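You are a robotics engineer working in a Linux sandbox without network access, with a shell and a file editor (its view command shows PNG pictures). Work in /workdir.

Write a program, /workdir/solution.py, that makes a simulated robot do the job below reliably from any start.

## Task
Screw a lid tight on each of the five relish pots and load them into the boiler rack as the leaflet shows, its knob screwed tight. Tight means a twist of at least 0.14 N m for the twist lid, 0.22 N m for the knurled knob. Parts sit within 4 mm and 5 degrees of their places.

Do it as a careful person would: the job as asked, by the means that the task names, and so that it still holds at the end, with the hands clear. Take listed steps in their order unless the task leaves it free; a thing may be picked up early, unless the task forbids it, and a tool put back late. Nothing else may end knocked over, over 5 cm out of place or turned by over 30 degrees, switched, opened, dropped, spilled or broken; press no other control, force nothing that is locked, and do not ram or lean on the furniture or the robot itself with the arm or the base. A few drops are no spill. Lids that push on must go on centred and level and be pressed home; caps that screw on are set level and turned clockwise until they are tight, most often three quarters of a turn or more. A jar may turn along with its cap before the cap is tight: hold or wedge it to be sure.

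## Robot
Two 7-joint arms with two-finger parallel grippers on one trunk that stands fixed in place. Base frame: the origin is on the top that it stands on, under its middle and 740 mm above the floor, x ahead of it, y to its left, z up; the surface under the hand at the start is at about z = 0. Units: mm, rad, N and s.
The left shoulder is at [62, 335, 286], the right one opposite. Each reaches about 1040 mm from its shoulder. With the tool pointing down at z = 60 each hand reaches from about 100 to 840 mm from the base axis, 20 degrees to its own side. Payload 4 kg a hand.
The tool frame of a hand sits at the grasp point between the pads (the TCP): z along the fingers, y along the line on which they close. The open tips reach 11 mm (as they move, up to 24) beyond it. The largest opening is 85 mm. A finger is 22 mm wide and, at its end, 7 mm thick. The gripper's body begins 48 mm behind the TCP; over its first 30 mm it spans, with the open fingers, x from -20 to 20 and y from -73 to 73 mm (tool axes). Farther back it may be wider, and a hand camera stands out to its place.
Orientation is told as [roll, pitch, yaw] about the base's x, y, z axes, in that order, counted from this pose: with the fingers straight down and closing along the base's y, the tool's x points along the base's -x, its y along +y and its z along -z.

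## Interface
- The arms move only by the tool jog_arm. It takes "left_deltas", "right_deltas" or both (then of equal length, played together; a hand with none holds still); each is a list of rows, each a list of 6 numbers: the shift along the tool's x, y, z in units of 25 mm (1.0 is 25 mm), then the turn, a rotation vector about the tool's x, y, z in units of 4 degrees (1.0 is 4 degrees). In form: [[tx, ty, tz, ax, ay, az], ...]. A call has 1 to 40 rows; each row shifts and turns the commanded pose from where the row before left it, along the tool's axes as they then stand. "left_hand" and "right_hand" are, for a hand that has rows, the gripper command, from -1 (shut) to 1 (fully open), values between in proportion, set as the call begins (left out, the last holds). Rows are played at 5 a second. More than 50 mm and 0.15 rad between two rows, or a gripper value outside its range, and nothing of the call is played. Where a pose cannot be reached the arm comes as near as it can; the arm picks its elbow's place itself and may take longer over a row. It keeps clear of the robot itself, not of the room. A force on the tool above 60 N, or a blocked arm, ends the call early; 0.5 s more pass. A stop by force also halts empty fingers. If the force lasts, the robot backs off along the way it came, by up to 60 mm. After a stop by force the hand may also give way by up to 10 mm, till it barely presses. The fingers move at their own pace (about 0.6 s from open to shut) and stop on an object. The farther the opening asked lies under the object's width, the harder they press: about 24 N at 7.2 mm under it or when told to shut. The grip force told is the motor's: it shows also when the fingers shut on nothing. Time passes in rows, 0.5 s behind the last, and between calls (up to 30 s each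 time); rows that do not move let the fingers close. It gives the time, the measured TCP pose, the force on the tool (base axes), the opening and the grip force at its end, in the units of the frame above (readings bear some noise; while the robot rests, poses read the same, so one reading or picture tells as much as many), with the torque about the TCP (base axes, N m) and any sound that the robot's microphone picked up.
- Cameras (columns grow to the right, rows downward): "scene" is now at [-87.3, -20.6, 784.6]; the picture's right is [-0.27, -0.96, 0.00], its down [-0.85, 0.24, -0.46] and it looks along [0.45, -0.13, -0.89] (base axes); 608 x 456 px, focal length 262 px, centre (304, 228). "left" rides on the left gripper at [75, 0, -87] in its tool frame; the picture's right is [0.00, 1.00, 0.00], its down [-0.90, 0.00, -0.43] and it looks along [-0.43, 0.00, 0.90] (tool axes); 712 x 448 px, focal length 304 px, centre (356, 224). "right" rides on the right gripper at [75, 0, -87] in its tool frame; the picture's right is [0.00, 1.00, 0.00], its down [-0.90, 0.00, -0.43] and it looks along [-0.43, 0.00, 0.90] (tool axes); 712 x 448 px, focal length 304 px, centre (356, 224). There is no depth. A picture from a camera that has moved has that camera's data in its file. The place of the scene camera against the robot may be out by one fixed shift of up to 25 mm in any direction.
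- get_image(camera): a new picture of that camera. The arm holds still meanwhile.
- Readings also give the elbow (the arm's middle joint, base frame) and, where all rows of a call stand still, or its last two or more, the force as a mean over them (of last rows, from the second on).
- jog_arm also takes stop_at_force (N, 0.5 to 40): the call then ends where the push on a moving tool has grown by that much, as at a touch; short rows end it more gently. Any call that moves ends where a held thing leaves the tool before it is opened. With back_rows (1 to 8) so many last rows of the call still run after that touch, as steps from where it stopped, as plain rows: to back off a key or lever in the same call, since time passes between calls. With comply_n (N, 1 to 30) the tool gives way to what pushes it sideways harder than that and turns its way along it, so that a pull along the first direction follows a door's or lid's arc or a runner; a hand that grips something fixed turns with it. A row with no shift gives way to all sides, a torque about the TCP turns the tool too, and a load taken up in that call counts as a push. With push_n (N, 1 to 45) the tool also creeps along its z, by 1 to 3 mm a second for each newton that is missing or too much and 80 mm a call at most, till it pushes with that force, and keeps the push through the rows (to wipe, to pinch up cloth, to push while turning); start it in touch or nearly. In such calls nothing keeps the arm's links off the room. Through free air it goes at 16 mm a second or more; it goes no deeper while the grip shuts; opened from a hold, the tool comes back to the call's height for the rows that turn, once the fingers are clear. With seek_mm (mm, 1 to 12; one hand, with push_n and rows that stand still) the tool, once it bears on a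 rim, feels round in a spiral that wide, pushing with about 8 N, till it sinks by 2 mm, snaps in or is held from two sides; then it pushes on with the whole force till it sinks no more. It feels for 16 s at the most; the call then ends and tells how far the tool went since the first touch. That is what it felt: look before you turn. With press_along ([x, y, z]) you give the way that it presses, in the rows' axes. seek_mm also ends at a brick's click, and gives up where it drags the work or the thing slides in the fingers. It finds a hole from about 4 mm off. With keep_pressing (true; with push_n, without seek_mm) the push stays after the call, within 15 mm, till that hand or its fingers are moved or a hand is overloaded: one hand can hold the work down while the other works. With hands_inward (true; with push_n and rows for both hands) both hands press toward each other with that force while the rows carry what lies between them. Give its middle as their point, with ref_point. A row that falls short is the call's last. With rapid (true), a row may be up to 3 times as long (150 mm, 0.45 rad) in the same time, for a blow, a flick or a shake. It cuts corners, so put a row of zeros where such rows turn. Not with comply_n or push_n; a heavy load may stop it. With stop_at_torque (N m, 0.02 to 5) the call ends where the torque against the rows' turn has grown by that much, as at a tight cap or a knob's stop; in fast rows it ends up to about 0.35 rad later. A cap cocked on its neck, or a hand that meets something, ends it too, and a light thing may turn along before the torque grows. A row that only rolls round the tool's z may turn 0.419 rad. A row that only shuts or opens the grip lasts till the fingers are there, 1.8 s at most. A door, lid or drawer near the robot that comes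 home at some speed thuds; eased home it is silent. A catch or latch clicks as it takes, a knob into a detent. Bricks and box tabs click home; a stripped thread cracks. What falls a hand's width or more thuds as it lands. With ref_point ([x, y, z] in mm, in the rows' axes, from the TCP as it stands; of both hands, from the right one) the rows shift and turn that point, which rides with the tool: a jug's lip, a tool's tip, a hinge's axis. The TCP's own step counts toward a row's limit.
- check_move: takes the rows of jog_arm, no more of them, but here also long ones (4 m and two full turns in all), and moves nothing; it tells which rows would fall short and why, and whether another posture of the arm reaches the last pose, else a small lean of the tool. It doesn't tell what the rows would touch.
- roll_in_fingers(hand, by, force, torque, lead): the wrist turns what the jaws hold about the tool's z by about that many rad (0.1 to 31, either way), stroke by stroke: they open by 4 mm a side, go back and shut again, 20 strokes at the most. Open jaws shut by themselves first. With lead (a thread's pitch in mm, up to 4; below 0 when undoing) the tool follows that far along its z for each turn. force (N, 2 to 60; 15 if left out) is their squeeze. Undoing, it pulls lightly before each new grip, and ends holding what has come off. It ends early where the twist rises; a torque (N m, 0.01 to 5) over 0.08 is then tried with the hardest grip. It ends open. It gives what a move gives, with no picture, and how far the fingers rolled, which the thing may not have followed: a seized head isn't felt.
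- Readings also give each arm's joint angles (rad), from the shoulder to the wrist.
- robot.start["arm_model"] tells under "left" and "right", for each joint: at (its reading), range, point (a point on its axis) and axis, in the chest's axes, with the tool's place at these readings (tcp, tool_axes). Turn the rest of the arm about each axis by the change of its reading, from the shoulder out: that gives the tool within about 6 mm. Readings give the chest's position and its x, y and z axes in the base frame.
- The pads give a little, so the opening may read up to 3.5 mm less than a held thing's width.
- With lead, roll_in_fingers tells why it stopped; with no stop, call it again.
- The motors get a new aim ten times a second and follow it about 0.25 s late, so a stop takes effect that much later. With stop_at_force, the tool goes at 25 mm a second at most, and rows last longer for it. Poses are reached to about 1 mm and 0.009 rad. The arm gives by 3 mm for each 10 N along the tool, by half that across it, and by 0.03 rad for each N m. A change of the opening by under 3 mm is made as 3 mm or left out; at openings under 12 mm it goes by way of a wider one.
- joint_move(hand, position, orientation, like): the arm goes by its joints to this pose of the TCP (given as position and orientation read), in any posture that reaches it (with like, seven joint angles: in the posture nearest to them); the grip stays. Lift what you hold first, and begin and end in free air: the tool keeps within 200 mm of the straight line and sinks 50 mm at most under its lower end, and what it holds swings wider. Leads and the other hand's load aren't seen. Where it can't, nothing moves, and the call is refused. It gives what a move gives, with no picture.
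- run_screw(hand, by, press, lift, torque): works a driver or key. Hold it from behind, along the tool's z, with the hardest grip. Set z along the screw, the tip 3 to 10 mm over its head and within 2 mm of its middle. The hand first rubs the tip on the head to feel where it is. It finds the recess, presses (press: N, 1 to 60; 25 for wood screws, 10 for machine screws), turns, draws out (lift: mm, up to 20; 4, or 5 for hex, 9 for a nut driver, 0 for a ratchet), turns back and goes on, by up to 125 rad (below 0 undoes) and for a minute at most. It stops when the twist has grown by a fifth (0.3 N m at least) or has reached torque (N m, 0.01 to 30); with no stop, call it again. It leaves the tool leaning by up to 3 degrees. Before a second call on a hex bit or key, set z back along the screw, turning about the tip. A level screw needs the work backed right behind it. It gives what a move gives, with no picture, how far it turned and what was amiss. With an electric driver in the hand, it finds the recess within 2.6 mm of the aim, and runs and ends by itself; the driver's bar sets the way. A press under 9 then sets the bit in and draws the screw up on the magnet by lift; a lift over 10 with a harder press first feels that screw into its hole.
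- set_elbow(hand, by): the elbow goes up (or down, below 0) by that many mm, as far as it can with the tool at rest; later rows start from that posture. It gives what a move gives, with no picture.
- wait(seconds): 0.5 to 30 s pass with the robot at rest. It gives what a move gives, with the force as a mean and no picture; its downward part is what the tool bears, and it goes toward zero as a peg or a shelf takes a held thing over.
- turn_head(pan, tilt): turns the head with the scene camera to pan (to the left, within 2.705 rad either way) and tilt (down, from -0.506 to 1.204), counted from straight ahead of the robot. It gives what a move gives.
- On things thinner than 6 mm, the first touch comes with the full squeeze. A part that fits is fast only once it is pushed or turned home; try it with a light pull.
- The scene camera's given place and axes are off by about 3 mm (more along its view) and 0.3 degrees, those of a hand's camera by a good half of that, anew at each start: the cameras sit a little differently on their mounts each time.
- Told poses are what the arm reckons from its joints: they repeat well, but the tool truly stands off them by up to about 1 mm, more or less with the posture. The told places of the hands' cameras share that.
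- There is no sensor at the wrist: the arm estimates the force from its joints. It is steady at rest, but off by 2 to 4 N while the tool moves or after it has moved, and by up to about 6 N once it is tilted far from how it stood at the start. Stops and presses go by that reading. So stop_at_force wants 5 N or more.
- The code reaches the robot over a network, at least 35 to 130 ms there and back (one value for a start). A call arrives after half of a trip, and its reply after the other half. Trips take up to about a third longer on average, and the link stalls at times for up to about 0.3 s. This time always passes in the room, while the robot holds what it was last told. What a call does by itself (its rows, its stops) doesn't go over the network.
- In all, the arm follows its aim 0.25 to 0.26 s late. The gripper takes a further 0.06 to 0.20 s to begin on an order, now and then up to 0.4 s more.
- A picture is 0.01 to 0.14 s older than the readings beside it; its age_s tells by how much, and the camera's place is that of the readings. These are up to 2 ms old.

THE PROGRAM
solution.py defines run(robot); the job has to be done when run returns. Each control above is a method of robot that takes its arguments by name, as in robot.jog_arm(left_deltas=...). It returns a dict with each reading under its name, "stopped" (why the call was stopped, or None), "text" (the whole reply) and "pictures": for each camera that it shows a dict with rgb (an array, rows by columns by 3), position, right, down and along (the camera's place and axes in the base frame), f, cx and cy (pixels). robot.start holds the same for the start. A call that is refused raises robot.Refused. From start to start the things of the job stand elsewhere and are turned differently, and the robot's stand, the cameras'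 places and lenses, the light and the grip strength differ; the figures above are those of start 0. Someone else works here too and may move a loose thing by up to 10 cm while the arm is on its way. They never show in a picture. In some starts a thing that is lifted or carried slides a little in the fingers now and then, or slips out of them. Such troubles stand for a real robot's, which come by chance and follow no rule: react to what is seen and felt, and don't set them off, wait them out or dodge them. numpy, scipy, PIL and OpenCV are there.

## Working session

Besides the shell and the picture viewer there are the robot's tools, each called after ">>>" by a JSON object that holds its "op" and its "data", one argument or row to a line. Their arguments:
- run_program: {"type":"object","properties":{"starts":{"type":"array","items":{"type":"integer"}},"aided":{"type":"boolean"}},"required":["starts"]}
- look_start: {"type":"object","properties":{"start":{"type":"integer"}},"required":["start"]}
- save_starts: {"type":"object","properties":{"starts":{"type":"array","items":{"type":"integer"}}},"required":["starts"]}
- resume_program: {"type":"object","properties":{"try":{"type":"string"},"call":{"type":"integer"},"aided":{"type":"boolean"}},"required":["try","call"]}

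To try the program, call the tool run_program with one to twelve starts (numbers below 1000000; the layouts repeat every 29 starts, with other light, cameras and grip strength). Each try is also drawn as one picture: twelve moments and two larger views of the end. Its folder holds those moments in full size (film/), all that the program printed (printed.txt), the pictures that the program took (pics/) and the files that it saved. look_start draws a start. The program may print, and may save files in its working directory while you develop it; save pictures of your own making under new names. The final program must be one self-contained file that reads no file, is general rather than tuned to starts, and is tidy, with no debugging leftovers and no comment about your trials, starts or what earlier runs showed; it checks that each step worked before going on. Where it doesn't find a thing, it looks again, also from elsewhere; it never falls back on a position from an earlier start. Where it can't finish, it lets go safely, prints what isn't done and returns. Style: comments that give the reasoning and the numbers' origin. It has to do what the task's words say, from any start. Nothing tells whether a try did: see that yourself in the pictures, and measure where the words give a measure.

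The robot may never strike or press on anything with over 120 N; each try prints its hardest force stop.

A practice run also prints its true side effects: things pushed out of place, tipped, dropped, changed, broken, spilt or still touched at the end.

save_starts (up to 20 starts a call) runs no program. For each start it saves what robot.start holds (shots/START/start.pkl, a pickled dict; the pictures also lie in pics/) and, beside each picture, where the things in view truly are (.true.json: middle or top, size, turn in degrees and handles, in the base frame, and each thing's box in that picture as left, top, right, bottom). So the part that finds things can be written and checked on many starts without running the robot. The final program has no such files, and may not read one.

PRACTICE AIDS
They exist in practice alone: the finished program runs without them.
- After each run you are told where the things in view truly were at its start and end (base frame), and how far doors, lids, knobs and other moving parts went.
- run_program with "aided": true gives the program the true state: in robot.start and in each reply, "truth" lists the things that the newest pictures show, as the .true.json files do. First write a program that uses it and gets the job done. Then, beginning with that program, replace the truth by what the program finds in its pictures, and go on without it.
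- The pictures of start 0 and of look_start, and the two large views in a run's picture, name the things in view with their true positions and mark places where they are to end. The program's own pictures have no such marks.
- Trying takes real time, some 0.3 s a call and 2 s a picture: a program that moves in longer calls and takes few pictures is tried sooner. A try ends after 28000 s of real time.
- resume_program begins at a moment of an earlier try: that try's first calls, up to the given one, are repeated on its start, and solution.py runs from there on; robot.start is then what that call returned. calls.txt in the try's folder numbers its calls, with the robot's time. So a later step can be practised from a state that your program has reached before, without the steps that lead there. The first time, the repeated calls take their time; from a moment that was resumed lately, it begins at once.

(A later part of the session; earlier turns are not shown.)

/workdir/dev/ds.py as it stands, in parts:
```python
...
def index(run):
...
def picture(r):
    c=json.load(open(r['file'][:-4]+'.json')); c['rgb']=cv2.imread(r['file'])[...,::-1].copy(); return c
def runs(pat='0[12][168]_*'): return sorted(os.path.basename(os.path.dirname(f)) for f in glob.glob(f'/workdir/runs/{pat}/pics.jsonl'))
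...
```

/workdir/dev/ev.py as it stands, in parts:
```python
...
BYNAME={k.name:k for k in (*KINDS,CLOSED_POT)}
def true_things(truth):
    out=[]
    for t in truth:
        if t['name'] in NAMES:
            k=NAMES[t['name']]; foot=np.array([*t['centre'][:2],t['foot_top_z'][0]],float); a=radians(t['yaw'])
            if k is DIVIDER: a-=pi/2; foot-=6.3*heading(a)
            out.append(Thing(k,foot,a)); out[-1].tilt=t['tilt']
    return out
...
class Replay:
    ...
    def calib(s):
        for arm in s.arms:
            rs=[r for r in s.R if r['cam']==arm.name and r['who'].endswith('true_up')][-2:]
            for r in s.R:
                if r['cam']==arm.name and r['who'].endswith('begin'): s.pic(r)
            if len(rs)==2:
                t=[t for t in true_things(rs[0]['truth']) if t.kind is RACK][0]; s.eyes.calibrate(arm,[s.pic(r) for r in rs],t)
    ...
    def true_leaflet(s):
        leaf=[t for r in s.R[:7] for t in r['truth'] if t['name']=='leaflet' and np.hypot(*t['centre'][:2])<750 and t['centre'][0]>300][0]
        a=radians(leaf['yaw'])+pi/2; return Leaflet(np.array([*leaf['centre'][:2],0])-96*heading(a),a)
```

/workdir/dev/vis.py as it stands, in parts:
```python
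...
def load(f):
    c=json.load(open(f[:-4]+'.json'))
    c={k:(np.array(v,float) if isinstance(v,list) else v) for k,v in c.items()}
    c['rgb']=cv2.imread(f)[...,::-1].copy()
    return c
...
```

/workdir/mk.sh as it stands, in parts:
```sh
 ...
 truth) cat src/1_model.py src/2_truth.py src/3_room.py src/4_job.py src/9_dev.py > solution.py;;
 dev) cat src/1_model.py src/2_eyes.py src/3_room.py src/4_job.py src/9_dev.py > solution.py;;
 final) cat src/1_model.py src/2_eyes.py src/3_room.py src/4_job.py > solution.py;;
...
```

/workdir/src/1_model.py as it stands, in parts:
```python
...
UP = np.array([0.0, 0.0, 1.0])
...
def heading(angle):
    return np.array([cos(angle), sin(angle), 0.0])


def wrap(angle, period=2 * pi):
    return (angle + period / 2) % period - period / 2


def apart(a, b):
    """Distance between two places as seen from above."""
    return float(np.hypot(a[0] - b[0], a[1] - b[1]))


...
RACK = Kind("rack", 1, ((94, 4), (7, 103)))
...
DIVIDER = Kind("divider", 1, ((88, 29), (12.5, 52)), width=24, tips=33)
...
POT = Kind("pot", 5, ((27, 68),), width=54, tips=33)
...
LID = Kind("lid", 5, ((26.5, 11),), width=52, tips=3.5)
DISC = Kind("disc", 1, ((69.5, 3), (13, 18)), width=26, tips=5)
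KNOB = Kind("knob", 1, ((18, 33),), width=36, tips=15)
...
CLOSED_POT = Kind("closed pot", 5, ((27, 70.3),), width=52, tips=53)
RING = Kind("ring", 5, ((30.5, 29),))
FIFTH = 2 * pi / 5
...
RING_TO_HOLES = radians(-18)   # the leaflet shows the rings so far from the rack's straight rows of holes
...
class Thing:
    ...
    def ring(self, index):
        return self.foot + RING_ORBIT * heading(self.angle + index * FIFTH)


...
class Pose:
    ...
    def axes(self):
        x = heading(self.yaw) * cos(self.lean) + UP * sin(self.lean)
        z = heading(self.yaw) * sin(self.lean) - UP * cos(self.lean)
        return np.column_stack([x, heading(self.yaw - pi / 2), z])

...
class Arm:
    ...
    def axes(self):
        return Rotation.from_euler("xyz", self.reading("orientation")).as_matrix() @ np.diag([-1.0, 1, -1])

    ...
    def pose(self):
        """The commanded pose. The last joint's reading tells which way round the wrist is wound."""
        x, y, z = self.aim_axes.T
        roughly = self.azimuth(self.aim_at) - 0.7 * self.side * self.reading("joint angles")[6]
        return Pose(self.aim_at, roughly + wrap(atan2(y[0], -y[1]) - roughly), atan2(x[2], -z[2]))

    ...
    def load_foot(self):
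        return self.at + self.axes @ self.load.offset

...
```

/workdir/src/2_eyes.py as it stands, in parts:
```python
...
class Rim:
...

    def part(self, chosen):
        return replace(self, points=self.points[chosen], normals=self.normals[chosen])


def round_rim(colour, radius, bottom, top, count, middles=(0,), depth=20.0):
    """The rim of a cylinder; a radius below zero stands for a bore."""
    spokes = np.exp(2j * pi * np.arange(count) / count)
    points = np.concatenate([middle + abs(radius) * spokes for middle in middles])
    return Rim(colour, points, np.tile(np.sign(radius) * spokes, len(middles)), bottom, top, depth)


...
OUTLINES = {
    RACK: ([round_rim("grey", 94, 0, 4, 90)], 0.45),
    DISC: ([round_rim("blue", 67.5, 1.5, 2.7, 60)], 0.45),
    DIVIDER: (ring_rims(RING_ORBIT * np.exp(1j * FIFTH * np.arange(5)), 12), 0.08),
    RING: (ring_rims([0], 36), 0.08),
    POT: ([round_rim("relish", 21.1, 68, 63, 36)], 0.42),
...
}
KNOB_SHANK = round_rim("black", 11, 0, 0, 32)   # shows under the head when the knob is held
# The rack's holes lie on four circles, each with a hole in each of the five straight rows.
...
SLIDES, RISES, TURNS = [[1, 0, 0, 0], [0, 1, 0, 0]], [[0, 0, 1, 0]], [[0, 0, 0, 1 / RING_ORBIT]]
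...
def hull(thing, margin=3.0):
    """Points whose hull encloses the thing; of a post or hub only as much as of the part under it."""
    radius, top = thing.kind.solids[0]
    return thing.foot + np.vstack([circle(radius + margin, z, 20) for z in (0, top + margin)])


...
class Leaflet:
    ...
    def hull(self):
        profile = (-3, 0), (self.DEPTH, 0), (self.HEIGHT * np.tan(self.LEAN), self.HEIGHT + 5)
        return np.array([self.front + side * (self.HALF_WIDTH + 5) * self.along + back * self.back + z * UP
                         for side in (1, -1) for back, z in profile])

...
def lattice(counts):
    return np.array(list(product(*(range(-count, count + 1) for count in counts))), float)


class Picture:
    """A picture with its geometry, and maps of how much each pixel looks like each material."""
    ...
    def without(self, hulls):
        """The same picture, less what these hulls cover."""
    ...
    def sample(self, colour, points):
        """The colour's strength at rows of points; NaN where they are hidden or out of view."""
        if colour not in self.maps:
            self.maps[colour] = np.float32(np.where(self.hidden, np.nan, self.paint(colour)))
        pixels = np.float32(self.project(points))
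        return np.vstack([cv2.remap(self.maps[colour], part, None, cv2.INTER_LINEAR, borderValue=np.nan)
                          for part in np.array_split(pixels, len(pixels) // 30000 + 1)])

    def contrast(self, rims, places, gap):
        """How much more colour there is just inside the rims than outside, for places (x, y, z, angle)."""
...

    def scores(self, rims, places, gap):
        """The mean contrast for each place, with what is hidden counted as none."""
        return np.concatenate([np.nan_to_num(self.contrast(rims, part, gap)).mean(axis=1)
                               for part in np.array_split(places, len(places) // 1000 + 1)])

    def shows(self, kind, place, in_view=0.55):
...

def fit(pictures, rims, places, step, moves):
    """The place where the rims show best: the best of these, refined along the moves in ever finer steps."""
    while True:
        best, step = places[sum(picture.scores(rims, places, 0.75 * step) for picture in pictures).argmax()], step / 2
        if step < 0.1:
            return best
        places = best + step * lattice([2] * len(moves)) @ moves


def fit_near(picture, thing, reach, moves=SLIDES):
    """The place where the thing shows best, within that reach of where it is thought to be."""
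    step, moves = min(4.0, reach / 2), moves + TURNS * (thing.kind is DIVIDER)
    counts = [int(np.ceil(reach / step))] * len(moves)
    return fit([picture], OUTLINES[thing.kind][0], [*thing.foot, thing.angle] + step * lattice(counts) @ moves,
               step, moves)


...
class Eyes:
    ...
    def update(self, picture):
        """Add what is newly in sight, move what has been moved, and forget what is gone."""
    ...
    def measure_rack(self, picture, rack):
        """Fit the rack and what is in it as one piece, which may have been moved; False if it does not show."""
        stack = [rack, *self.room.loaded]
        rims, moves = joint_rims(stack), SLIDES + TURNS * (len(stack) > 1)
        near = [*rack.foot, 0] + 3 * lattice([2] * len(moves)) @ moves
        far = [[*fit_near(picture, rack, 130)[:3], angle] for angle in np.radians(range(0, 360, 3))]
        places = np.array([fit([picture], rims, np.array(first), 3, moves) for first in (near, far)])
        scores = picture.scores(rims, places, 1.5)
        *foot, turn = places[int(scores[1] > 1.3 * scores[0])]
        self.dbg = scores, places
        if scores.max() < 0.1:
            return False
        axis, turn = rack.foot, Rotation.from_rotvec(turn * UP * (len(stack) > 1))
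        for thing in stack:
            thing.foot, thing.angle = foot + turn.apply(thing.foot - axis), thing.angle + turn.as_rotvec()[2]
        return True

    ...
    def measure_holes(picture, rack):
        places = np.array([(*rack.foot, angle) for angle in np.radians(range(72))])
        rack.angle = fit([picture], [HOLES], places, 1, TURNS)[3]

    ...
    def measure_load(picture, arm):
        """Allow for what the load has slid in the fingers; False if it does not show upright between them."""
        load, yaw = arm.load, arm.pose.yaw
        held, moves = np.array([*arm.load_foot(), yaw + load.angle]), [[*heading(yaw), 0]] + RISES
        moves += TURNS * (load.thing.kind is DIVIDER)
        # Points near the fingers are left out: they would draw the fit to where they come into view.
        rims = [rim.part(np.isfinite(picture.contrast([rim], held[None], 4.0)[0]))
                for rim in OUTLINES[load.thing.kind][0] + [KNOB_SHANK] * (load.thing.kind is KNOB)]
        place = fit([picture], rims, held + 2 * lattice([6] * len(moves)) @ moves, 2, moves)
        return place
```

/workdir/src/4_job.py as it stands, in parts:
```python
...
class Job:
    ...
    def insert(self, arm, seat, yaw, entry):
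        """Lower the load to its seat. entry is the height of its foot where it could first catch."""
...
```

```bash
cd /workdir && cat > dev/hold.py <<'E'
import sys; sys.path.insert(0,'dev')
from ev import *
import pickle
warnings.simplefilter('ignore'); np.set_printoptions(precision=2,suppress=True,linewidth=150)
out=[]
for run in runs('0[12][18]_*'):
    X=Replay(run); X.calib(); X.room.leaflet=X.true_leaflet()
    for r in X.R:
        if not r['load']: continue
        p=X.pic(r); arm=X.arm; k=arm.load.thing.kind
        tt=[t for t in true_things(r['truth']) if t.kind is (POT if k is CLOSED_POT else k) and np.linalg.norm(t.foot-arm.load_foot())<25]
        if not tt: continue
        t=tt[0]; yaw=arm.pose.yaw; col=OUTLINES[k][0][0].colour
        p.sample(col,np.zeros((1,1,3)))
        out.append(dict(run=run,n=r['n'],kind=k.name,lean=arm.load.lean,true=t.foot,tang=t.angle,held=np.array([*arm.load_foot(),yaw+arm.load.angle]),yaw=yaw,pic=dict(position=p.position,axes=p.axes,focal=p.focal,centre=p.centre),col=col,map=np.float16(p.maps[col])))
pickle.dump(out,open(f'/tmp/hold.pkl','wb'))
E
cat > dev/hold2.py <<'E'
import sys; sys.path.insert(0,'dev')
from ev import *
import pickle
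warnings.simplefilter('ignore'); np.set_printoptions(precision=2,suppress=True,linewidth=150)
O=pickle.load(open('/tmp/hold.pkl','rb'))
def pic(o):
    p=Picture.__new__(Picture); p.__dict__.update(o['pic']); p.maps={o['col']:np.float32(o['map'])}; return p
def run(kind,margin,withy,rims0=None,show=False):
    E=[];M=[];Q=[]
    for o in O:
        if o['kind']!=kind: continue
        k=BYNAME[kind]; p=pic(o); held=o['held']; yaw=o['yaw']
        moves=[[*heading(yaw),0]]+RISES; counts=[5,5]
        if withy: moves=moves+[[*heading(yaw+pi/2),0]]; counts+=[1]
        if k is DIVIDER: moves=moves+TURNS; counts+=[5]
        rims=[rim.part(np.isfinite(p.contrast([rim],held[None],margin)[0])) for rim in (rims0 or OUTLINES[k][0])]
        pl=fit([p],rims,held+2*lattice(counts)@moves,2,moves)
        ray=held[:3]+UP*k.solids[0][1]-p.position; ray/=np.linalg.norm(ray); tr=np.cross(heading(yaw+pi/2),ray)
        F=np.array([tr,ray]); E.append(F@(pl[:3]-o['true'])); M.append(F@(pl[:3]-held[:3])); Q.append(p.scores(rims,np.array([pl,held]),1.5))
        if show and (abs(M[-1][0]-show)>1.3): print('    ',o['run'],o['n'],'e',E[-1],'m',M[-1],Q[-1])
    E,M,Q=map(np.array,(E,M,Q))
    print(kind,margin,withy,'err med',np.median(E,0),'sd',E.std(0),'| model med',np.median(M,0),'mad',1.48*np.median(np.abs(M-np.median(M,0)),0),'along p2/98',np.percentile(M[:,1],[2,98]),'q',np.percentile(Q[:,0],[0,50]))
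if __name__=='__main__':
  for kind in ['pot','lid','closed pot','disc']:
    for margin in (2,4,7):
        for withy in (0,1): run(kind,margin,withy)
  for r in (10,11,12,13):
    for top in (28.5,31,33): print(r,top,end=' '); run('knob',4,1,[round_rim('black',17,27,top,32),round_rim('black',r,0,0,32)])
E
python dev/hold.py && python dev/hold2.py
```

```text
pot 2 0 err med [-0.34  0.97] sd [0.8  2.63] | model med [-0.62  0.91] mad [0.88 2.64] along p2/98 [-3.45  7.55] q [0.47 0.76]
pot 2 1 err med [-0.23  1.08] sd [0.79 2.1 ] | model med [-0.52  1.2 ] mad [0.89 1.74] along p2/98 [-4.8   4.67] q [0.48 0.79]
pot 4 0 err med [-0.34  0.98] sd [0.84 2.6 ] | model med [-0.65  0.97] mad [0.87 2.17] along p2/98 [-5.94  6.9 ] q [0.48 0.76]
pot 4 1 err med [-0.27  0.98] sd [0.83 2.55] | model med [-0.56  1.06] mad [0.85 1.91] along p2/98 [-6.24  5.7 ] q [0.48 0.78]Traceback (most recent call last):
  File "/workdir/dev/hold2.py", line 26, in <module>
    for withy in (0,1): run(kind,margin,withy)
                        ~~~^^^^^^^^^^^^^^^^^^^
  File "/workdir/dev/hold2.py", line 17, in run
    pl=fit([p],rims,held+2*lattice(counts)@moves,2,moves)
  File "<string>", line 619, in fit
  File "<string>", line 619, in <genexpr>
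  File "<string>", line 594, in scores
  File "<string>", line 587, in contrast
  File "<string>", line 587, in <genexpr>
  File "<string>", line 574, in sample
cv2.error: OpenCV(4.12.0) /io/opencv/modules/imgproc/src/imgwarp.cpp:1703: error: (-215:Assertion failed) !_map1.empty() in function 'remap'
```

```bash
cd /workdir && python - <<'E'
s=open('dev/hold2.py').read()
s=s.replace("rims=[rim.part(np.isfinite(p.contrast([rim],held[None],margin)[0])) for rim in (rims0 or OUTLINES[k][0])]","""rims=rims0 or OUTLINES[k][0]
        if margin>0: rims=[rim.part(np.isfinite(p.contrast([rim],held[None],margin)[0])) for rim in rims]; rims=[r for r in rims if len(r.points)]
        elif margin==0: p.scores=lambda rims,places,gap:np.nan_to_num(np.nanmean(p.contrast(rims,places,gap),axis=1))
        if not rims: continue""").replace("(2,4,7)","(0,2,4)").replace("run('knob',4,1","run('knob',0,1")
open('dev/hold2.py','w').write(s)
E
python dev/hold2.py
```

```text
pot 0 0 err med [-0.34  1.14] sd [0.79 2.94] | model med [-0.63  0.91] mad [0.94 2.47] along p2/98 [-4.32  8.72] q [0.44 0.76]
pot 0 1 err med [-0.26  1.28] sd [0.77 2.21] | model med [-0.48  1.4 ] mad [0.84 1.68] along p2/98 [-4.92  4.51] q [0.47 0.79]
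pot 2 0 err med [-0.34  0.97] sd [0.8  2.63] | model med [-0.62  0.91] mad [0.88 2.64] along p2/98 [-3.45  7.55] q [0.47 0.76]
pot 2 1 err med [-0.23  1.08] sd [0.79 2.1 ] | model med [-0.52  1.2 ] mad [0.89 1.74] along p2/98 [-4.8   4.67] q [0.48 0.79]
pot 4 0 err med [-0.34  0.98] sd [0.84 2.6 ] | model med [-0.65  0.97] mad [0.87 2.17] along p2/98 [-5.94  6.9 ] q [0.48 0.76]
pot 4 1 err med [-0.27  0.98] sd [0.83 2.55] | model med [-0.56  1.06] mad [0.85 1.91] along p2/98 [-6.24  5.7 ] q [0.48 0.78]
lid 0 0 err med [-0.1   1.01] sd [0.81 1.84] | model med [-0.21  1.49] mad [1.24 1.84] along p2/98 [-2.96  4.81] q [0.6  0.86]
lid 0 1 err med [-0.12  1.05] sd [0.78 0.95] | model med [-0.2   1.06] mad [1.05 1.08] along p2/98 [-1.03  2.9 ] q [0.7 0.9]
lid 2 0 err med [-0.1   1.17] sd [0.81 1.71] | model med [-0.17  1.44] mad [1.2  1.69] along p2/98 [-2.14  4.64] q [0.58 0.87]
lid 2 1 err med [-0.13  1.07] sd [0.78 0.97] | model med [-0.18  1.09] mad [1.03 1.12] along p2/98 [-1.03  2.9 ] q [0.69 0.9 ]
lid 4 0 err med [-0.1   1.17] sd [0.81 1.63] | model med [-0.17  1.39] mad [1.19 1.74] along p2/98 [-1.81  4.64] q [0.58 0.87]
lid 4 1 err med [-0.13  1.08] sd [0.78 0.98] | model med [-0.18  1.13] mad [1.06 1.06] along p2/98 [-1.03  2.9 ] q [0.69 0.9 ]
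closed pot 0 0 err med [0.2  0.91] sd [0.97 1.99] | model med [-0.08  1.09] mad [1.07 1.63] along p2/98 [-1.58  6.07] q [0.49 0.93]
closed pot 0 1 err med [0.15 1.18] sd [0.94 1.15] | model med [-0.03  1.12] mad [1.06 1.24] along p2/98 [-0.86  3.13] q [0.7  0.97]
closed pot 2 0 err med [0.16 1.02] sd [0.97 2.03] | model med [-0.05  1.25] mad [1.07 1.64] along p2/98 [-1.44  6.44] q [0.51 0.94]
closed pot 2 1 err med [0.18 1.04] sd [0.94 1.49] | model med [0.02 1.05] mad [1.02 1.27] along p2/98 [-1.03  3.21] q [0.72 0.96]
closed pot 4 0 err med [0.16 0.98] sd [0.96 2.02] | model med [-0.02  1.24] mad [1.06 1.8 ] along p2/98 [-1.45  6.31] q [0.53 0.94]
closed pot 4 1 err med [0.2  1.04] sd [0.93 1.45] | model med [0.01 1.05] mad [1.02 1.19] along p2/98 [-1.03  3.31] q [0.7  0.97]
disc 0 0 err med [-0.13 -0.58] sd [1.38 1.49] | model med [-0.04 -0.38] mad [1.61 1.45] along p2/98 [-1.67  3.42] q [0.52 0.68]
disc 0 1 err med [-0.01 -0.2 ] sd [1.07 0.84] | model med [0.   0.19] mad [0.7  0.66] along p2/98 [-1.08  1.41] q [0.83 0.88]
disc 2 0 err med [-0.24 -0.58] sd [1.4  1.51] | model med [-0.04 -0.38] mad [1.61 1.61] along p2/98 [-1.67  3.42] q [0.51 0.68]
disc 2 1 err med [-0.06 -0.11] sd [1.05 0.85] | model med [-0.07  0.3 ] mad [0.63 0.56] along p2/98 [-1.1   1.39] q [0.83 0.88]
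disc 4 0 err med [-0.24 -0.63] sd [1.42 1.51] | model med [ 0.05 -0.38] mad [1.75 1.66] along p2/98 [-1.68  3.42] q [0.51 0.68]
disc 4 1 err med [-0.01 -0.2 ] sd [1.05 0.85] | model med [0.   0.19] mad [0.63 0.66] along p2/98 [-1.1   1.39] q [0.83 0.88]
10 28.5 knob 0 1 err med [-0.14 -7.18] sd [0.79 2.2 ] | model med [ 0.14 -6.74] mad [0.45 2.33] along p2/98 [-11.73  -4.05] q [0.35 0.43]
10 31 knob 0 1 err med [-1.4  -2.38] sd [1.06 3.6 ] | model med [-1.19 -1.51] mad [0.55 2.16] along p2/98 [-11.4    1.28] q [0.35 0.42]
10 33 knob 0 1 err med [-2.4   2.61] sd [1.29 4.55] | model med [-2.22  2.68] mad [1.02 2.4 ] along p2/98 [-10.16   5.96] q [0.35 0.42]
11 28.5 knob 0 1 err med [-0.   -4.15] sd [0.76 1.3 ] | model med [ 0.14 -3.64] mad [0.79 0.98] along p2/98 [-6.62 -1.21] q [0.35 0.45]
11 31 knob 0 1 err med [-1.1   1.09] sd [0.95 3.09] | model med [-0.91  0.96] mad [0.59 1.8 ] along p2/98 [-6.41  4.89] q [0.32 0.42]
11 33 knob 0 1 err med [-2.12  6.05] sd [1.23 4.58] | model med [-2.07  5.14] mad [0.8  1.94] along p2/98 [-6.56  8.87] q [0.32 0.4 ]
12 28.5 knob 0 1 err med [ 0.39 -0.6 ] sd [0.84 2.19] | model med [ 0.64 -0.65] mad [0.53 1.29] along p2/98 [-6.02  1.91] q [0.31 0.42]
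12 31 knob 0 1 err med [-0.81  4.55] sd [1.06 3.39] | model med [-0.7   4.46] mad [0.71 1.43] along p2/98 [-4.74  7.15] q [0.31 0.43]
12 33 knob 0 1 err med [-1.81  8.99] sd [1.29 4.51] | model med [-1.69  8.99] mad [0.84 1.69] along p2/98 [-3.69 12.15] q [0.31 0.42]
13 28.5 knob 0 1 err med [0.69 2.66] sd [1.06 3.34] | model med [0.81 2.86] mad [0.83 1.98] along p2/98 [-6.84  4.83] q [0.33 0.44]
13 31 knob 0 1 err med [-0.49  7.9 ] sd [1.33 4.63] | model med [-0.41  7.62] mad [0.78 0.97] along p2/98 [-5.58  9.99] q [0.33 0.43]
13 33 knob 0 1 err med [-1.34 11.86] sd [1.57 5.76] | model med [-1.41 11.84] mad [1.05 1.32] along p2/98 [-4.58 14.26] q [0.33 0.43]
```

```bash
cd /workdir && python - <<'E'
s=open('src/2_eyes.py').read()
a=s.index('''        load, yaw = arm.load, arm.pose.yaw
''')
s=s[:a]+'''        load, kind = arm.load, arm.load.thing.kind
        rims = OUTLINES[kind][0] + [KNOB_SHANK] * (kind is KNOB)
        held, moves = np.array([*arm.load_foot(), arm.pose.yaw + load.angle]), SLIDES + RISES + TURNS * (kind is DIVIDER)
        places = held + 4 * lattice([3] * len(moves)) @ moves
        place = fit([picture], rims, places[np.abs((places - held)[:, :3] @ arm.axes[:, 1]) < 4], 4, moves, in_view=0.3)
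        # Along the line of sight the fit scatters twice as much, so only half of that part counts.
        sight = held[:3] + UP * kind.solids[0][1] - picture.position
        slid = (place - held)[:3]
        slid = arm.axes.T @ (slid - 0.5 * sight * (sight @ slid) / (sight @ sight)) * [1, 0, 1]
        if np.linalg.norm(slid) > 2:
            load.offset = load.offset + slid
        load.angle = place[3] - arm.pose.yaw
        return picture.scores(rims, place[None], 1.5, in_view=0.3)[0] > 0.22
'''
s=s.replace('''
    def part(self, chosen):
        return replace(self, points=self.points[chosen], normals=self.normals[chosen])
''','')
s=s.replace('round_rim("black", 11, 0, 0, 32)','round_rim("black", 12, 0, 0, 32)')
s=s.replace('''    def scores(self, rims, places, gap):
        """The mean contrast for each place, with what is hidden counted as none."""
        return np.concatenate([np.nan_to_num(self.contrast(rims, part, gap)).mean(axis=1)
                               for part in np.array_split(places, len(places) // 1000 + 1)])
''','''    def scores(self, rims, places, gap, in_view=1.0):
        """The mean contrast for each place; less of it counts where less than this share is in view."""
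        parts = (self.contrast(rims, part, gap) for part in np.array_split(places, len(places) // 1000 + 1))
        return np.concatenate([np.nan_to_num(part).mean(axis=1) / np.maximum(np.isfinite(part).mean(axis=1), in_view)
                               for part in parts])
''')
s=s.replace('''def fit(pictures, rims, places, step, moves):''','''def fit(pictures, rims, places, step, moves, in_view=1.0):''')
s=s.replace('''        best, step = places[sum(picture.scores(rims, places, 0.75 * step) for picture in pictures).argmax()], step / 2
''','''        scores = sum(picture.scores(rims, places, 0.75 * step, in_view) for picture in pictures)
        best, step = places[scores.argmax()], step / 2
''')
open('src/2_eyes.py','w').write(s)
E
cat > dev/rk.py <<'E'
import sys; sys.path.insert(0,'dev')
from ev import *
import pickle
warnings.simplefilter('ignore'); np.set_printoptions(precision=2,suppress=True,linewidth=150)
out=[]; rng=np.random.default_rng(1)
def stack(truth):
    tt=true_things(truth); rack=[t for t in tt if t.kind is RACK]
    if not rack: return None,None
    rack=rack[0]; L=[t for t in tt if t.kind is not RACK and apart(t.foot,rack.foot)<70 and 2<t.foot[2]<{LID:70,DISC:80,KNOB:102}.get(t.kind,8)]
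    for l in [t for t in L if t.kind is LID]:
        L.remove(l)
        for p in L:
            if p.kind is POT and apart(p.foot,l.foot)<10: p.kind=CLOSED_POT
    return rack,L
for run in runs('0[12][18]_*')[int(sys.argv[1])::2]:
    X=Replay(run); X.calib(); X.room.leaflet=X.true_leaflet()
    for r in X.R:
        w=r['who']
        if not(w.endswith(('bring/check_hold','look_at_rack','lift_out')) or w in('set_pot','put_back','set_disc')): continue
        rack,L=stack(r['truth'])
        if not rack: continue
        p=X.pic(r); arm=X.arm; o=dict(run=run,n=r['n'],w=w,file=r['file']); t0=time.time()
        if arm.load:
            k=arm.load.thing.kind; off=arm.load.offset; o['hold']=X.eyes.measure_load(p,arm); o['slid']=arm.load.offset-off; o['tl']=time.time()-t0
            if k is not DIVIDER: p=p.without([hull(Thing(k,arm.load_foot()))])
        true={t:(t.foot.copy(),t.angle) for t in [rack]+L}
        far=rng.random()<.3; sh=np.append(rng.normal(0,1,2),0); sh*=(rng.uniform(15,100) if far else 2.5)/np.linalg.norm(sh); rot=rng.uniform(-.5,.5) if far else rng.normal(0,.015)
        R=Rotation.from_rotvec(rot*UP); c=rack.foot
        for t in true: t.foot=c+sh+R.apply(t.foot-c); t.angle+=rot
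        X.room.loaded=L; t0=time.time()
        o['ok']=X.eyes.measure_rack(p,rack); o['t']=time.time()-t0; o['far']=far; o['sc']=X.eyes.dbg[0]; o['e']=(rack.foot-true[rack][0])[:2]; o['da']=np.degrees(wrap(rack.angle-true[rack][1],FIFTH)) if L else 0
        if len(L)<2: X.eyes.measure_holes(p,rack); o['holes']=np.degrees(wrap(rack.angle-true[rack][1],FIFTH))
        # target
        div=[t for t in L if t.kind is DIVIDER]; tgt=None; st=w.split('/')[0]
        if st in('set_pot','put_back') and arm.load and div:
            i=min(range(5),key=lambda i:apart(div[0].ring(i),arm.load_foot())); tgt=Thing(RING,div[0].ring(i)); tf=min((Thing(DIVIDER,*true[div[0]]).ring(i) for i in range(5)),key=lambda f:apart(f,tgt.foot))
        elif st in('set_pot','put_back','set_lid','tighten_lid') and len(L)>1:
            tgt=min((t for t in L if t.kind in(POT,CLOSED_POT)),key=lambda t:apart(t.foot,arm.at)); tf=min((f for f,_ in true.values()),key=lambda f:apart(f,tgt.foot))
        elif st in('set_disc','set_knob') and any(t.kind is DISC for t in L): tgt=[t for t in L if t.kind is DISC][0]; tf=true[tgt][0]
        if tgt:
            f0=tgt.foot; pl=fit_near(p,tgt,5); c=p.contrast(OUTLINES[tgt.kind][0],pl[None],1.5)
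            o.update(tk=tgt.kind.name,te=(pl[:3]-tf)[:2],tm=(pl[:3]-f0)[:2],tq=np.nanmean(c),tv=np.isfinite(c).mean(),yaw=arm.pose.yaw)
        out.append(o)
pickle.dump(out,open(f'/tmp/rk{sys.argv[1]}.pkl','wb'))
E
cat > dev/rk2.py <<'E'
import pickle,numpy as np
np.set_printoptions(precision=2,suppress=True,linewidth=170)
O=sum((pickle.load(open(f'/tmp/rk{i}.pkl','rb')) for i in(0,1)),[])
for w in dict.fromkeys(o['w'] for o in O):
    K=[o for o in O if o['w']==w]; e=np.array([np.hypot(*o['e']) for o in K])
    print(w,len(K),'ok',sum(o['ok'] for o in K),'err',np.percentile(e,[50,90,100]),'da',np.percentile([abs(o['da']) for o in K],[50,90,100]),'score',np.percentile([o['sc'].max() for o in K],[0,50]),'stale',np.array([o['sc'][0] for o in K if o['far']]+[0]).max().round(2),'t %.2f'%np.mean([o['t'] for o in K]))
    for o in K:
        if np.hypot(*o['e'])>4 or abs(o['da'])>3: print('      BAD',o['run'],o['n'],o['far'],o['e'],o['da'],o['sc'])
    if 'holes' in K[0] : print('    holes',np.array([o['holes'] for o in K if 'holes' in o]))
    if 'hold' in K[0]: print('    hold',sum(o['hold'] for o in K),'t %.2f'%np.mean([o['tl'] for o in K]),[(o['run'][-3:],o['n'],o['slid'].round(1).tolist()) for o in K if o['slid'].any()])
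    T=[o for o in K if 'tk' in o]
    if T:
        rot=lambda o,v:np.array([[np.cos(o['yaw']),np.sin(o['yaw'])],[-np.sin(o['yaw']),np.cos(o['yaw'])]])@v
        te=np.array([rot(o,o['te']) for o in T]); tm=np.array([rot(o,o['tm']) for o in T])
        print('    target',T[0]['tk'],'err',np.median(te,0),te.std(0),'vs stack',np.median(tm,0),tm.std(0),'q',np.percentile([o['tq'] for o in T],[0,10,50]),'vis',np.percentile([o['tv'] for o in T],[0,10,50]))
E
(timeout 560 python dev/rk.py 0 & timeout 560 python dev/rk.py 1; wait); python dev/rk2.py
```

```text
Traceback (most recent call last):
  File "/workdir/dev/rk2.py", line 3, in <module>
    O=sum((pickle.load(open(f'/tmp/rk{i}.pkl','rb')) for i in(0,1)),[])
  File "/workdir/dev/rk2.py", line 3, in <genexpr>
    O=sum((pickle.load(open(f'/tmp/rk{i}.pkl','rb')) for i in(0,1)),[])
                       ~~~~^^^^^^^^^^^^^^^^^^^^^^^^
FileNotFoundError: [Errno 2] No such file or directory: '/tmp/rk0.pkl'
```

```bash
cd /workdir && nproc && uptime && sed -i 's/^        out.append(o)/        out.append(o); VERB and print(o["w"],o["t"],o.get("tl"),flush=True)/; s/^out=\[\]; rng/VERB=len(sys.argv)>2; cv2.setNumThreads(1); out=[]; rng/' dev/rk.py && OMP_NUM_THREADS=1 timeout 40 python dev/rk.py 0 v
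```

```text
2
 17:31:00 up  6:49,  0 users,  load average: 1.74, 1.77, 1.39
set_divider/bring/check_hold 6.5387067794799805 0.05430293083190918
turn_divider/look_at_rack 6.160109519958496 None
set_pot/bring/check_hold 6.436994791030884 0.006200551986694336
set_pot 6.481642484664917 None
set_pot/bring/check_hold 6.109377861022949 0.007628679275512695
set_pot 5.933475494384766 None
```

```bash
cd /workdir && python - <<'E'
s=open('src/2_eyes.py').read()
s=s.replace('''        far = [[*fit_near(picture, rack, 130)[:3], angle] for angle in np.radians(range(0, 360, 3))]
''','''        far = fit_near(picture, rack, 130) * [1, 1, 1, 0] + 3 * lattice([60]) @ TURNS
''')
s=s.replace("fit([picture], rims, np.array(first), 3, moves)","fit([picture], rims, first, 3, moves)")
open('src/2_eyes.py','w').write(s)
E
export OMP_NUM_THREADS=1; (timeout 560 python dev/rk.py 0 & timeout 560 python dev/rk.py 1; wait); python dev/rk2.py
```

```text
set_divider/bring/check_hold 12 ok 12 err [  1.65   2.16 125.6 ] da [0. 0. 0.] score [0.12 0.55] stale 0.1 t 0.06
      BAD 018_start10 47 False [ -58.18 -111.32] 0 [0.02 0.12]
    holes [-31.38   0.     0.    -0.26   0.     0.    -0.26  -0.62   0.13  -0.13  -0.74   0.62]
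    hold 12 t 0.06 [('t27', 49, [2.3, 0.0, 6.0])]
turn_divider/look_at_rack 15 ok 14 err [1.58 2.27 2.56] da [0.36 0.56 0.91] score [0.08 0.45] stale 0.06 t 0.09
    holes [-1.36  0.13  0.    0.    0.13  0.26  0.   -0.49 -0.62 -0.49  0.    0.   -0.49 -0.49  0.62]
set_pot/bring/check_hold 60 ok 59 err [ 1.28  1.94 20.3 ] da [0.33 0.66 8.1 ] score [0.03 0.27] stale 0.04 t 0.10
      BAD 018_start10 118 True [ -6.04 -19.38] 8.097507617997234 [0.01 0.03]
    holes [-0.38  0.26 -0.13  0.13  0.13  0.64 -0.62 -0.38  0.    0.   -0.49  0.26]
    hold 60 t 0.01 [('t10', 118, [5.1, 0.0, -3.0]), ('t10', 141, [-0.3, 0.0, 3.5]), ('t15', 139, [2.6, 0.0, -0.8]), ('rt0', 117, [1.6, 0.0, 2.0]), ('rt2', 139, [-1.9, 0.0, 0.6]), ('t23', 94, [1.9, 0.0, 2.1]), ('rt5', 87, [-2.6, 0.0, 0.5]), ('t16', 130, [-6.4, 0.0, 5.9]), ('t16', 147, [-2.4, 0.0, 0.7]), ('t20', 142, [2.6, 0.0, -0.7]), ('rt8', 73, [2.3, 0.0, -1.9])]
    target ring err [-0.16  0.04] [2.76 1.46] vs stack [-0.16 -0.  ] [0.67 0.79] q [0.01 0.21 0.36] vis [0.28 0.46 0.63]
set_pot 60 ok 60 err [1.3 1.8 2.4] da [0.21 0.42 0.73] score [0.28 0.4 ] stale 0.09 t 0.11
    target pot err [-0.35  0.03] [0.98 0.95] vs stack [-0.09  0.  ] [0.47 0.32] q [0.45 0.58 0.7 ] vis [1. 1. 1.]
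set_lid/bring/check_hold 60 ok 60 err [1.44 2.07 2.63] da [0.15 0.46 0.85] score [0.2  0.37] stale 0.11 t 0.12
    hold 60 t 0.01 [('rt5', 292, [-2.7, 0.0, 0.0]), ('t27', 306, [-2.2, 0.0, -3.1]), ('t16', 167, [-2.1, 0.0, 0.6]), ('rt8', 280, [-2.1, 0.0, -0.1])]
    target pot err [ 0.27 -0.1 ] [0.98 1.26] vs stack [ 0.   -0.04] [0.72 0.41] q [0.4  0.48 0.65] vis [0.72 0.78 0.81]
set_disc/bring/check_hold 12 ok 7 err [ 1.74 79.42 90.5 ] da [ 0.79 23.14 27.72] score [0.   0.13] stale 0.05 t 0.12
      BAD 021_start0 499 True [-24.33 -11.03] 27.716829287111455 [0.05 0.02]
      BAD 021_start2 463 True [  8.87 -90.06] 23.252584161087377 [0. 0.]
      BAD 018_start11 319 True [ 79.58 -30.66] 22.088684199237793 [0.01 0.03]
    hold 12 t 0.01 [('rt0', 499, [2.2, 0.0, 0.9]), ('rt2', 463, [-1.6, 0.0, -1.2])]
set_disc 12 ok 11 err [1.37 2.07 2.5 ] da [0.32 0.98 1.31] score [0.05 0.26] stale 0.01 t 0.13
    target disc err [ 0.02 -0.07] [1.17 1.04] vs stack [ 0.16 -0.06] [0.46 0.91] q [0.66 0.67 0.75] vis [0.18 0.54 0.85]
set_knob/bring/check_hold 13 ok 13 err [1.31 2.07 2.46] da [0.25 0.58 0.87] score [0.2  0.24] stale 0.03 t 0.13
    hold 13 t 0.01 [('t10', 352, [-2.1, 0.0, -0.4])]
    target disc err [-0.12  0.06] [0.74 1.34] vs stack [ 0.02 -0.08] [0.47 0.37] q [0.6  0.76 0.81] vis [0.7  0.7  0.72]
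tighten_lid/lift_out 41 ok 41 err [1.56 2.24 2.78] da [0.1  0.23 0.48] score [0.32 0.41] stale 0.11 t 0.12
    target closed pot err [-0.76 -0.2 ] [1.19 1.19] vs stack [-0.47 -0.15] [0.52 0.41] q [0.46 0.63 0.79] vis [1. 1. 1.]
put_back/bring/check_hold 40 ok 40 err [1.58 2.08 2.5 ] da [0.2  0.5  0.87] score [0.17 0.22] stale 0.1 t 0.11
    hold 40 t 0.01 [('rt0', 333, [1.8, 0.0, 2.2]), ('rt5', 323, [-2.3, 0.0, 0.2]), ('t16', 332, [-2.3, 0.0, -0.0]), ('rt8', 317, [-3.0, 0.0, -0.3])]
    target ring err [-0.27 -0.23] [1.23 1.33] vs stack [-0.13 -0.06] [0.56 0.52] q [0.1  0.17 0.27] vis [0.53 0.57 0.6 ]
put_back 40 ok 40 err [1.67 2.26 2.61] da [0.13 0.3  0.48] score [0.33 0.41] stale 0.11 t 0.12
    target closed pot err [-0.78 -0.17] [1.19 1.14] vs stack [-0.34 -0.09] [0.6  0.41] q [0.51 0.6  0.79] vis [1. 1. 1.]
```

```bash
cd /workdir && cat > dev/hold3.py <<'E'
import sys; sys.path.insert(0,'dev')
from hold2 import *
rng=np.random.default_rng(0)
def trial(o,slide):
    k=BYNAME[o['kind']]; p=pic(o); held=o['held'].copy(); yaw=o['yaw']; held[:3]-=slide
    rims=OUTLINES[k][0]+[KNOB_SHANK]*(k is KNOB); moves=[[*heading(yaw),0]]+RISES+[[*heading(yaw+pi/2),0]]+TURNS*(k is DIVIDER)
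    far=fit([p],rims,held+3*lattice([3,3,1,3][:len(moves)])@moves,3,moves,.3)
    near=fit([p],rims,held+lattice([1,1,2,9][:len(moves)])@moves*1.0,.7,moves,.3)
    sc=p.scores(rims,np.array([near,far]),1.5,.3)
    sight=held[:3]+UP*k.solids[0][1]-p.position; sight/=np.linalg.norm(sight); F=np.array([heading(yaw),UP])
    return sc,F@(far-held)[:3],F@sight,F@(o['true']-held[:3])
res={}
for o in O:
    a=rng.uniform(0,2*pi); s=rng.uniform(3,8)*(heading(o['yaw'])*cos(a)+UP*sin(a))
    res.setdefault(o['kind'],[]).append((trial(o,0*s),trial(o,s)))
for k,R in res.items():
    print(k,'min score',min(r[0][0][1] for r in R).round(2))
    for ratio in (1.0,1.08,1.15,1.25):
      for sh in (0.3,.5):
        E=[]
        for j in (0,1):
            e=[]
            for r in R:
                sc,d,u,t=r[j]; d=(d-sh*u*(u@d))*(sc[1]>ratio*sc[0]); e.append(np.abs(d-t))
            E.append(np.array(e))
        print('   ',ratio,sh,'still: p50/95/100 x',np.percentile(E[0][:,0],[50,95,100]),'z',np.percentile(E[0][:,1],[50,95,100]),' slid: x',np.percentile(E[1][:,0],[50,90,100]),'z',np.percentile(E[1][:,1],[50,90,100]))
E
python dev/hold3.py
```

```text
divider min score 0.5
    1.0 0.3 still: p50/95/100 x [0.27 1.14 1.64] z [1.08 1.77 1.83]  slid: x [0.7  2.48 3.01] z [1.33 2.55 2.83]
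    1.0 0.5 still: p50/95/100 x [0.41 1.53 2.47] z [0.96 1.5  1.58]  slid: x [0.9  2.77 3.35] z [1.23 3.08 3.21]
    1.08 0.3 still: p50/95/100 x [0.33 1.56 1.64] z [0.31 1.08 1.17]  slid: x [0.7  2.48 4.92] z [1.33 3.23 5.27]
    1.08 0.5 still: p50/95/100 x [0.29 1.94 2.47] z [0.35 1.26 1.58]  slid: x [0.9  2.77 4.92] z [1.23 3.28 5.27]
    1.15 0.3 still: p50/95/100 x [0.33 1.56 1.64] z [0.31 1.08 1.17]  slid: x [0.7  2.48 4.92] z [1.33 3.23 5.27]
    1.15 0.5 still: p50/95/100 x [0.29 1.94 2.47] z [0.35 1.26 1.58]  slid: x [0.9  2.77 4.92] z [1.23 3.28 5.27]
    1.25 0.3 still: p50/95/100 x [0.33 1.56 1.64] z [0.31 0.83 1.  ]  slid: x [0.7  2.48 4.92] z [1.33 3.23 5.27]
    1.25 0.5 still: p50/95/100 x [0.33 1.94 2.47] z [0.35 1.26 1.58]  slid: x [0.9  2.77 4.92] z [1.23 3.28 5.27]
pot min score 0.47
    1.0 0.3 still: p50/95/100 x [0.65 2.27 3.48] z [0.4  1.56 2.45]  slid: x [1.14 2.8  4.07] z [0.85 2.81 3.88]
    1.0 0.5 still: p50/95/100 x [0.55 1.85 2.82] z [0.33 1.25 1.71]  slid: x [1.42 2.98 4.07] z [1.02 3.2  3.89]
    1.08 0.3 still: p50/95/100 x [0.41 1.3  2.88] z [0.3  1.2  2.45]  slid: x [1.26 3.16 5.41] z [0.86 2.96 4.  ]
    1.08 0.5 still: p50/95/100 x [0.39 1.3  2.66] z [0.25 1.2  1.91]  slid: x [1.51 3.16 5.41] z [1.22 3.24 4.  ]
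    1.15 0.3 still: p50/95/100 x [0.41 1.27 1.87] z [0.25 1.2  3.5 ]  slid: x [1.34 3.16 5.41] z [0.96 2.97 4.  ]
    1.15 0.5 still: p50/95/100 x [0.41 1.27 1.87] z [0.25 1.2  3.5 ]  slid: x [1.68 3.16 5.41] z [1.38 3.27 4.  ]
    1.25 0.3 still: p50/95/100 x [0.41 1.27 1.87] z [0.25 1.2  3.5 ]  slid: x [1.34 3.45 6.34] z [0.96 3.03 4.75]
    1.25 0.5 still: p50/95/100 x [0.41 1.27 1.87] z [0.25 1.2  3.5 ]  slid: x [1.68 3.24 6.34] z [1.38 3.27 4.75]
lid min score 0.7
    1.0 0.3 still: p50/95/100 x [0.65 2.26 2.66] z [0.51 1.37 8.27]  slid: x [0.88 2.74 3.57] z [0.86 2.1  3.25]
    1.0 0.5 still: p50/95/100 x [0.54 1.73 2.62] z [0.5  1.14 6.53]  slid: x [1.2  2.83 3.57] z [1.38 2.89 3.63]
    1.08 0.3 still: p50/95/100 x [0.54 1.72 2.35] z [0.3  0.7  0.99]  slid: x [1.02 2.98 3.79] z [1.25 2.44 5.65]
    1.08 0.5 still: p50/95/100 x [0.54 1.72 2.62] z [0.3  0.7  1.35]  slid: x [1.38 3.54 3.79] z [1.47 3.   5.65]
    1.15 0.3 still: p50/95/100 x [0.54 1.72 2.35] z [0.3  0.7  0.99]  slid: x [1.07 3.3  3.79] z [1.38 2.44 5.65]
    1.15 0.5 still: p50/95/100 x [0.54 1.72 2.62] z [0.3  0.7  1.35]  slid: x [1.43 3.55 3.79] z [1.51 3.   5.65]
    1.25 0.3 still: p50/95/100 x [0.54 1.72 2.35] z [0.3  0.7  0.99]  slid: x [1.07 3.3  3.79] z [1.48 2.47 5.65]
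    1.25 0.5 still: p50/95/100 x [0.54 1.72 2.62] z [0.3  0.7  1.35]  slid: x [1.43 3.55 3.79] z [1.53 3.   5.65]
disc min score 0.83
    1.0 0.3 still: p50/95/100 x [0.52 2.06 2.31] z [0.37 1.03 1.07]  slid: x [0.54 2.09 2.24] z [0.97 1.66 2.29]
    1.0 0.5 still: p50/95/100 x [0.44 1.98 2.31] z [0.31 1.08 1.17]  slid: x [1.01 2.09 2.44] z [1.38 2.62 3.19]
    1.08 0.3 still: p50/95/100 x [0.35 0.79 0.8 ] z [0.4  1.04 1.08]  slid: x [0.51 2.23 3.54] z [0.97 2.23 3.4 ]
    1.08 0.5 still: p50/95/100 x [0.35 0.79 0.8 ] z [0.4  1.04 1.08]  slid: x [1.01 2.41 3.54] z [1.63 3.14 3.4 ]
    1.15 0.3 still: p50/95/100 x [0.35 0.79 0.8 ] z [0.4  1.04 1.08]  slid: x [0.56 3.41 3.91] z [1.   2.23 3.4 ]
    1.15 0.5 still: p50/95/100 x [0.35 0.79 0.8 ] z [0.4  1.04 1.08]  slid: x [1.11 3.43 3.91] z [1.63 3.14 3.4 ]
    1.25 0.3 still: p50/95/100 x [0.35 0.79 0.8 ] z [0.4  1.04 1.08]  slid: x [0.56 3.41 3.91] z [1.   2.23 3.4 ]
    1.25 0.5 still: p50/95/100 x [0.35 0.79 0.8 ] z [0.4  1.04 1.08]  slid: x [1.11 3.43 3.91] z [1.63 3.14 3.4 ]
knob min score 0.35
    1.0 0.3 still: p50/95/100 x [0.78 2.8  3.22] z [0.37 0.92 1.13]  slid: x [1.67 3.11 3.46] z [1.13 1.79 3.28]
    1.0 0.5 still: p50/95/100 x [0.63 2.65 3.22] z [0.21 0.76 0.86]  slid: x [2.14 3.41 3.75] z [1.79 2.81 4.19]
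    1.08 0.3 still: p50/95/100 x [1.04 2.47 3.22] z [0.21 0.64 0.7 ]  slid: x [1.76 3.61 4.63] z [1.42 2.98 5.27]
    1.08 0.5 still: p50/95/100 x [1.04 2.47 3.22] z [0.2  0.64 0.7 ]  slid: x [2.55 3.73 4.63] z [1.79 3.91 5.27]
    1.15 0.3 still: p50/95/100 x [0.68 2.47 3.22] z [0.21 0.64 0.7 ]  slid: x [1.76 3.61 4.63] z [1.42 2.98 5.27]
    1.15 0.5 still: p50/95/100 x [0.68 2.47 3.22] z [0.21 0.64 0.7 ]  slid: x [2.55 3.73 4.63] z [1.79 3.91 5.27]
    1.25 0.3 still: p50/95/100 x [0.68 2.47 3.22] z [0.21 0.64 0.7 ]  slid: x [1.76 3.61 4.63] z [1.42 2.98 5.27]
    1.25 0.5 still: p50/95/100 x [0.68 2.47 3.22] z [0.21 0.64 0.7 ]  slid: x [2.55 3.73 4.63] z [1.79 3.91 5.27]
closed pot min score 0.7
    1.0 0.3 still: p50/95/100 x [0.63 2.05 2.79] z [0.4  1.3  1.57]  slid: x [0.84 2.68 4.08] z [0.91 2.17 3.55]
    1.0 0.5 still: p50/95/100 x [0.63 1.85 2.41] z [0.3  1.17 1.24]  slid: x [1.02 2.8  4.48] z [1.32 2.87 3.62]
    1.08 0.3 still: p50/95/100 x [0.54 1.61 2.81] z [0.3  0.91 1.1 ]  slid: x [0.9  2.77 6.86] z [0.99 2.52 5.25]
    1.08 0.5 still: p50/95/100 x [0.54 1.61 2.81] z [0.25 0.91 1.1 ]  slid: x [1.12 2.83 6.86] z [1.49 3.03 5.25]
    1.15 0.3 still: p50/95/100 x [0.54 1.61 2.81] z [0.3  0.91 1.1 ]  slid: x [0.93 2.77 6.86] z [1.03 2.68 5.25]
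    1.15 0.5 still: p50/95/100 x [0.54 1.61 2.81] z [0.25 0.91 1.1 ]  slid: x [1.12 2.83 6.86] z [1.52 3.15 5.25]
    1.25 0.3 still: p50/95/100 x [0.54 1.75 2.81] z [0.3  0.91 1.1 ]  slid: x [0.96 2.81 6.86] z [1.24 3.6  5.29]
    1.25 0.5 still: p50/95/100 x [0.54 1.75 2.81] z [0.3  0.91 1.1 ]  slid: x [1.14 2.98 6.86] z [1.68 3.6  5.29]
```

```bash
cd /workdir && python - <<'E'
import sys; sys.path.insert(0,'dev')
from ev import *
for run in runs('0[12][18]_*'):
    o=[]
    for r in index(run):
        tt=true_things(r['truth']); R=[t for t in tt if t.kind is RACK]; V=[t for t in tt if t.kind is DIVIDER and 2<t.foot[2]<6]
        if R and V: o.append((round(np.degrees(wrap(V[0].angle-R[0].angle-RING_TO_HOLES,FIFTH))),*R[0].foot[:2].round().astype(int).tolist(),round(np.degrees(R[0].angle))))
    print(run,[a for i,a in enumerate(o) if not i or a!=o[i-1]])
E
grep -h "seek" runs/021_*/log.txt | cut -c1-420 | head -30; grep -n "slipped\|left the tool" runs/0{0,1}[0-7]*/log.txt runs/018*27/log.txt | grep -v "tighten_lid dz-22" | cut -c1-250 | head
```

```text
018_start10 [(0, 499, -189, 17), (1, 499, -189, 17), (0, 499, -189, 17), (1, 499, -189, 17)]
018_start11 [(0, 266, -100, -89), (1, 266, -100, -90), (0, 266, -100, -89), (1, 266, -101, -90), (1, 266, -100, -90)]
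018_start15 [(-1, 300, 80, -90), (-2, 300, 80, -90)]
018_start27 [(-9, 275, -17, -97), (-1, 275, -17, -97), (0, 275, -16, -98), (0, 275, -17, -97), (0, 275, -16, -98), (1, 275, -17, -98), (0, 275, -17, -98)]
021_start0 [(-1, 322, -142, 90), (-2, 322, -142, 90), (-1, 322, -142, 90), (0, 322, -142, 90)]
021_start16 [(1, 471, -50, 0)]
021_start2 [(-1, 530, 50, 180), (-1, 530, 50, -180), (-1, 530, 50, 180), (-1, 530, 50, -180), (-1, 530, 50, 180), (0, 530, 50, 180), (-1, 530, 50, 180)]
021_start20 [(0, 477, 80, -179), (-1, 477, 80, -179), (1, 477, 80, -179), (0, 477, 80, -179), (1, 618, 113, 73)]
021_start23 [(11, 523, 37, -178), (0, 523, 37, -178), (-1, 523, 37, -178)]
021_start27 [(-3, 275, -17, -97), (-1, 275, -17, -97), (0, 275, -17, -97), (-1, 275, -17, -97), (0, 275, -17, -97), (-1, 275, -17, -97)]
021_start5 [(-1, 261, -22, -89)]
021_start8 [(0, 204, 7, -2)]grep: runs/00[0-7]*/log.txt: No such file or directory
```

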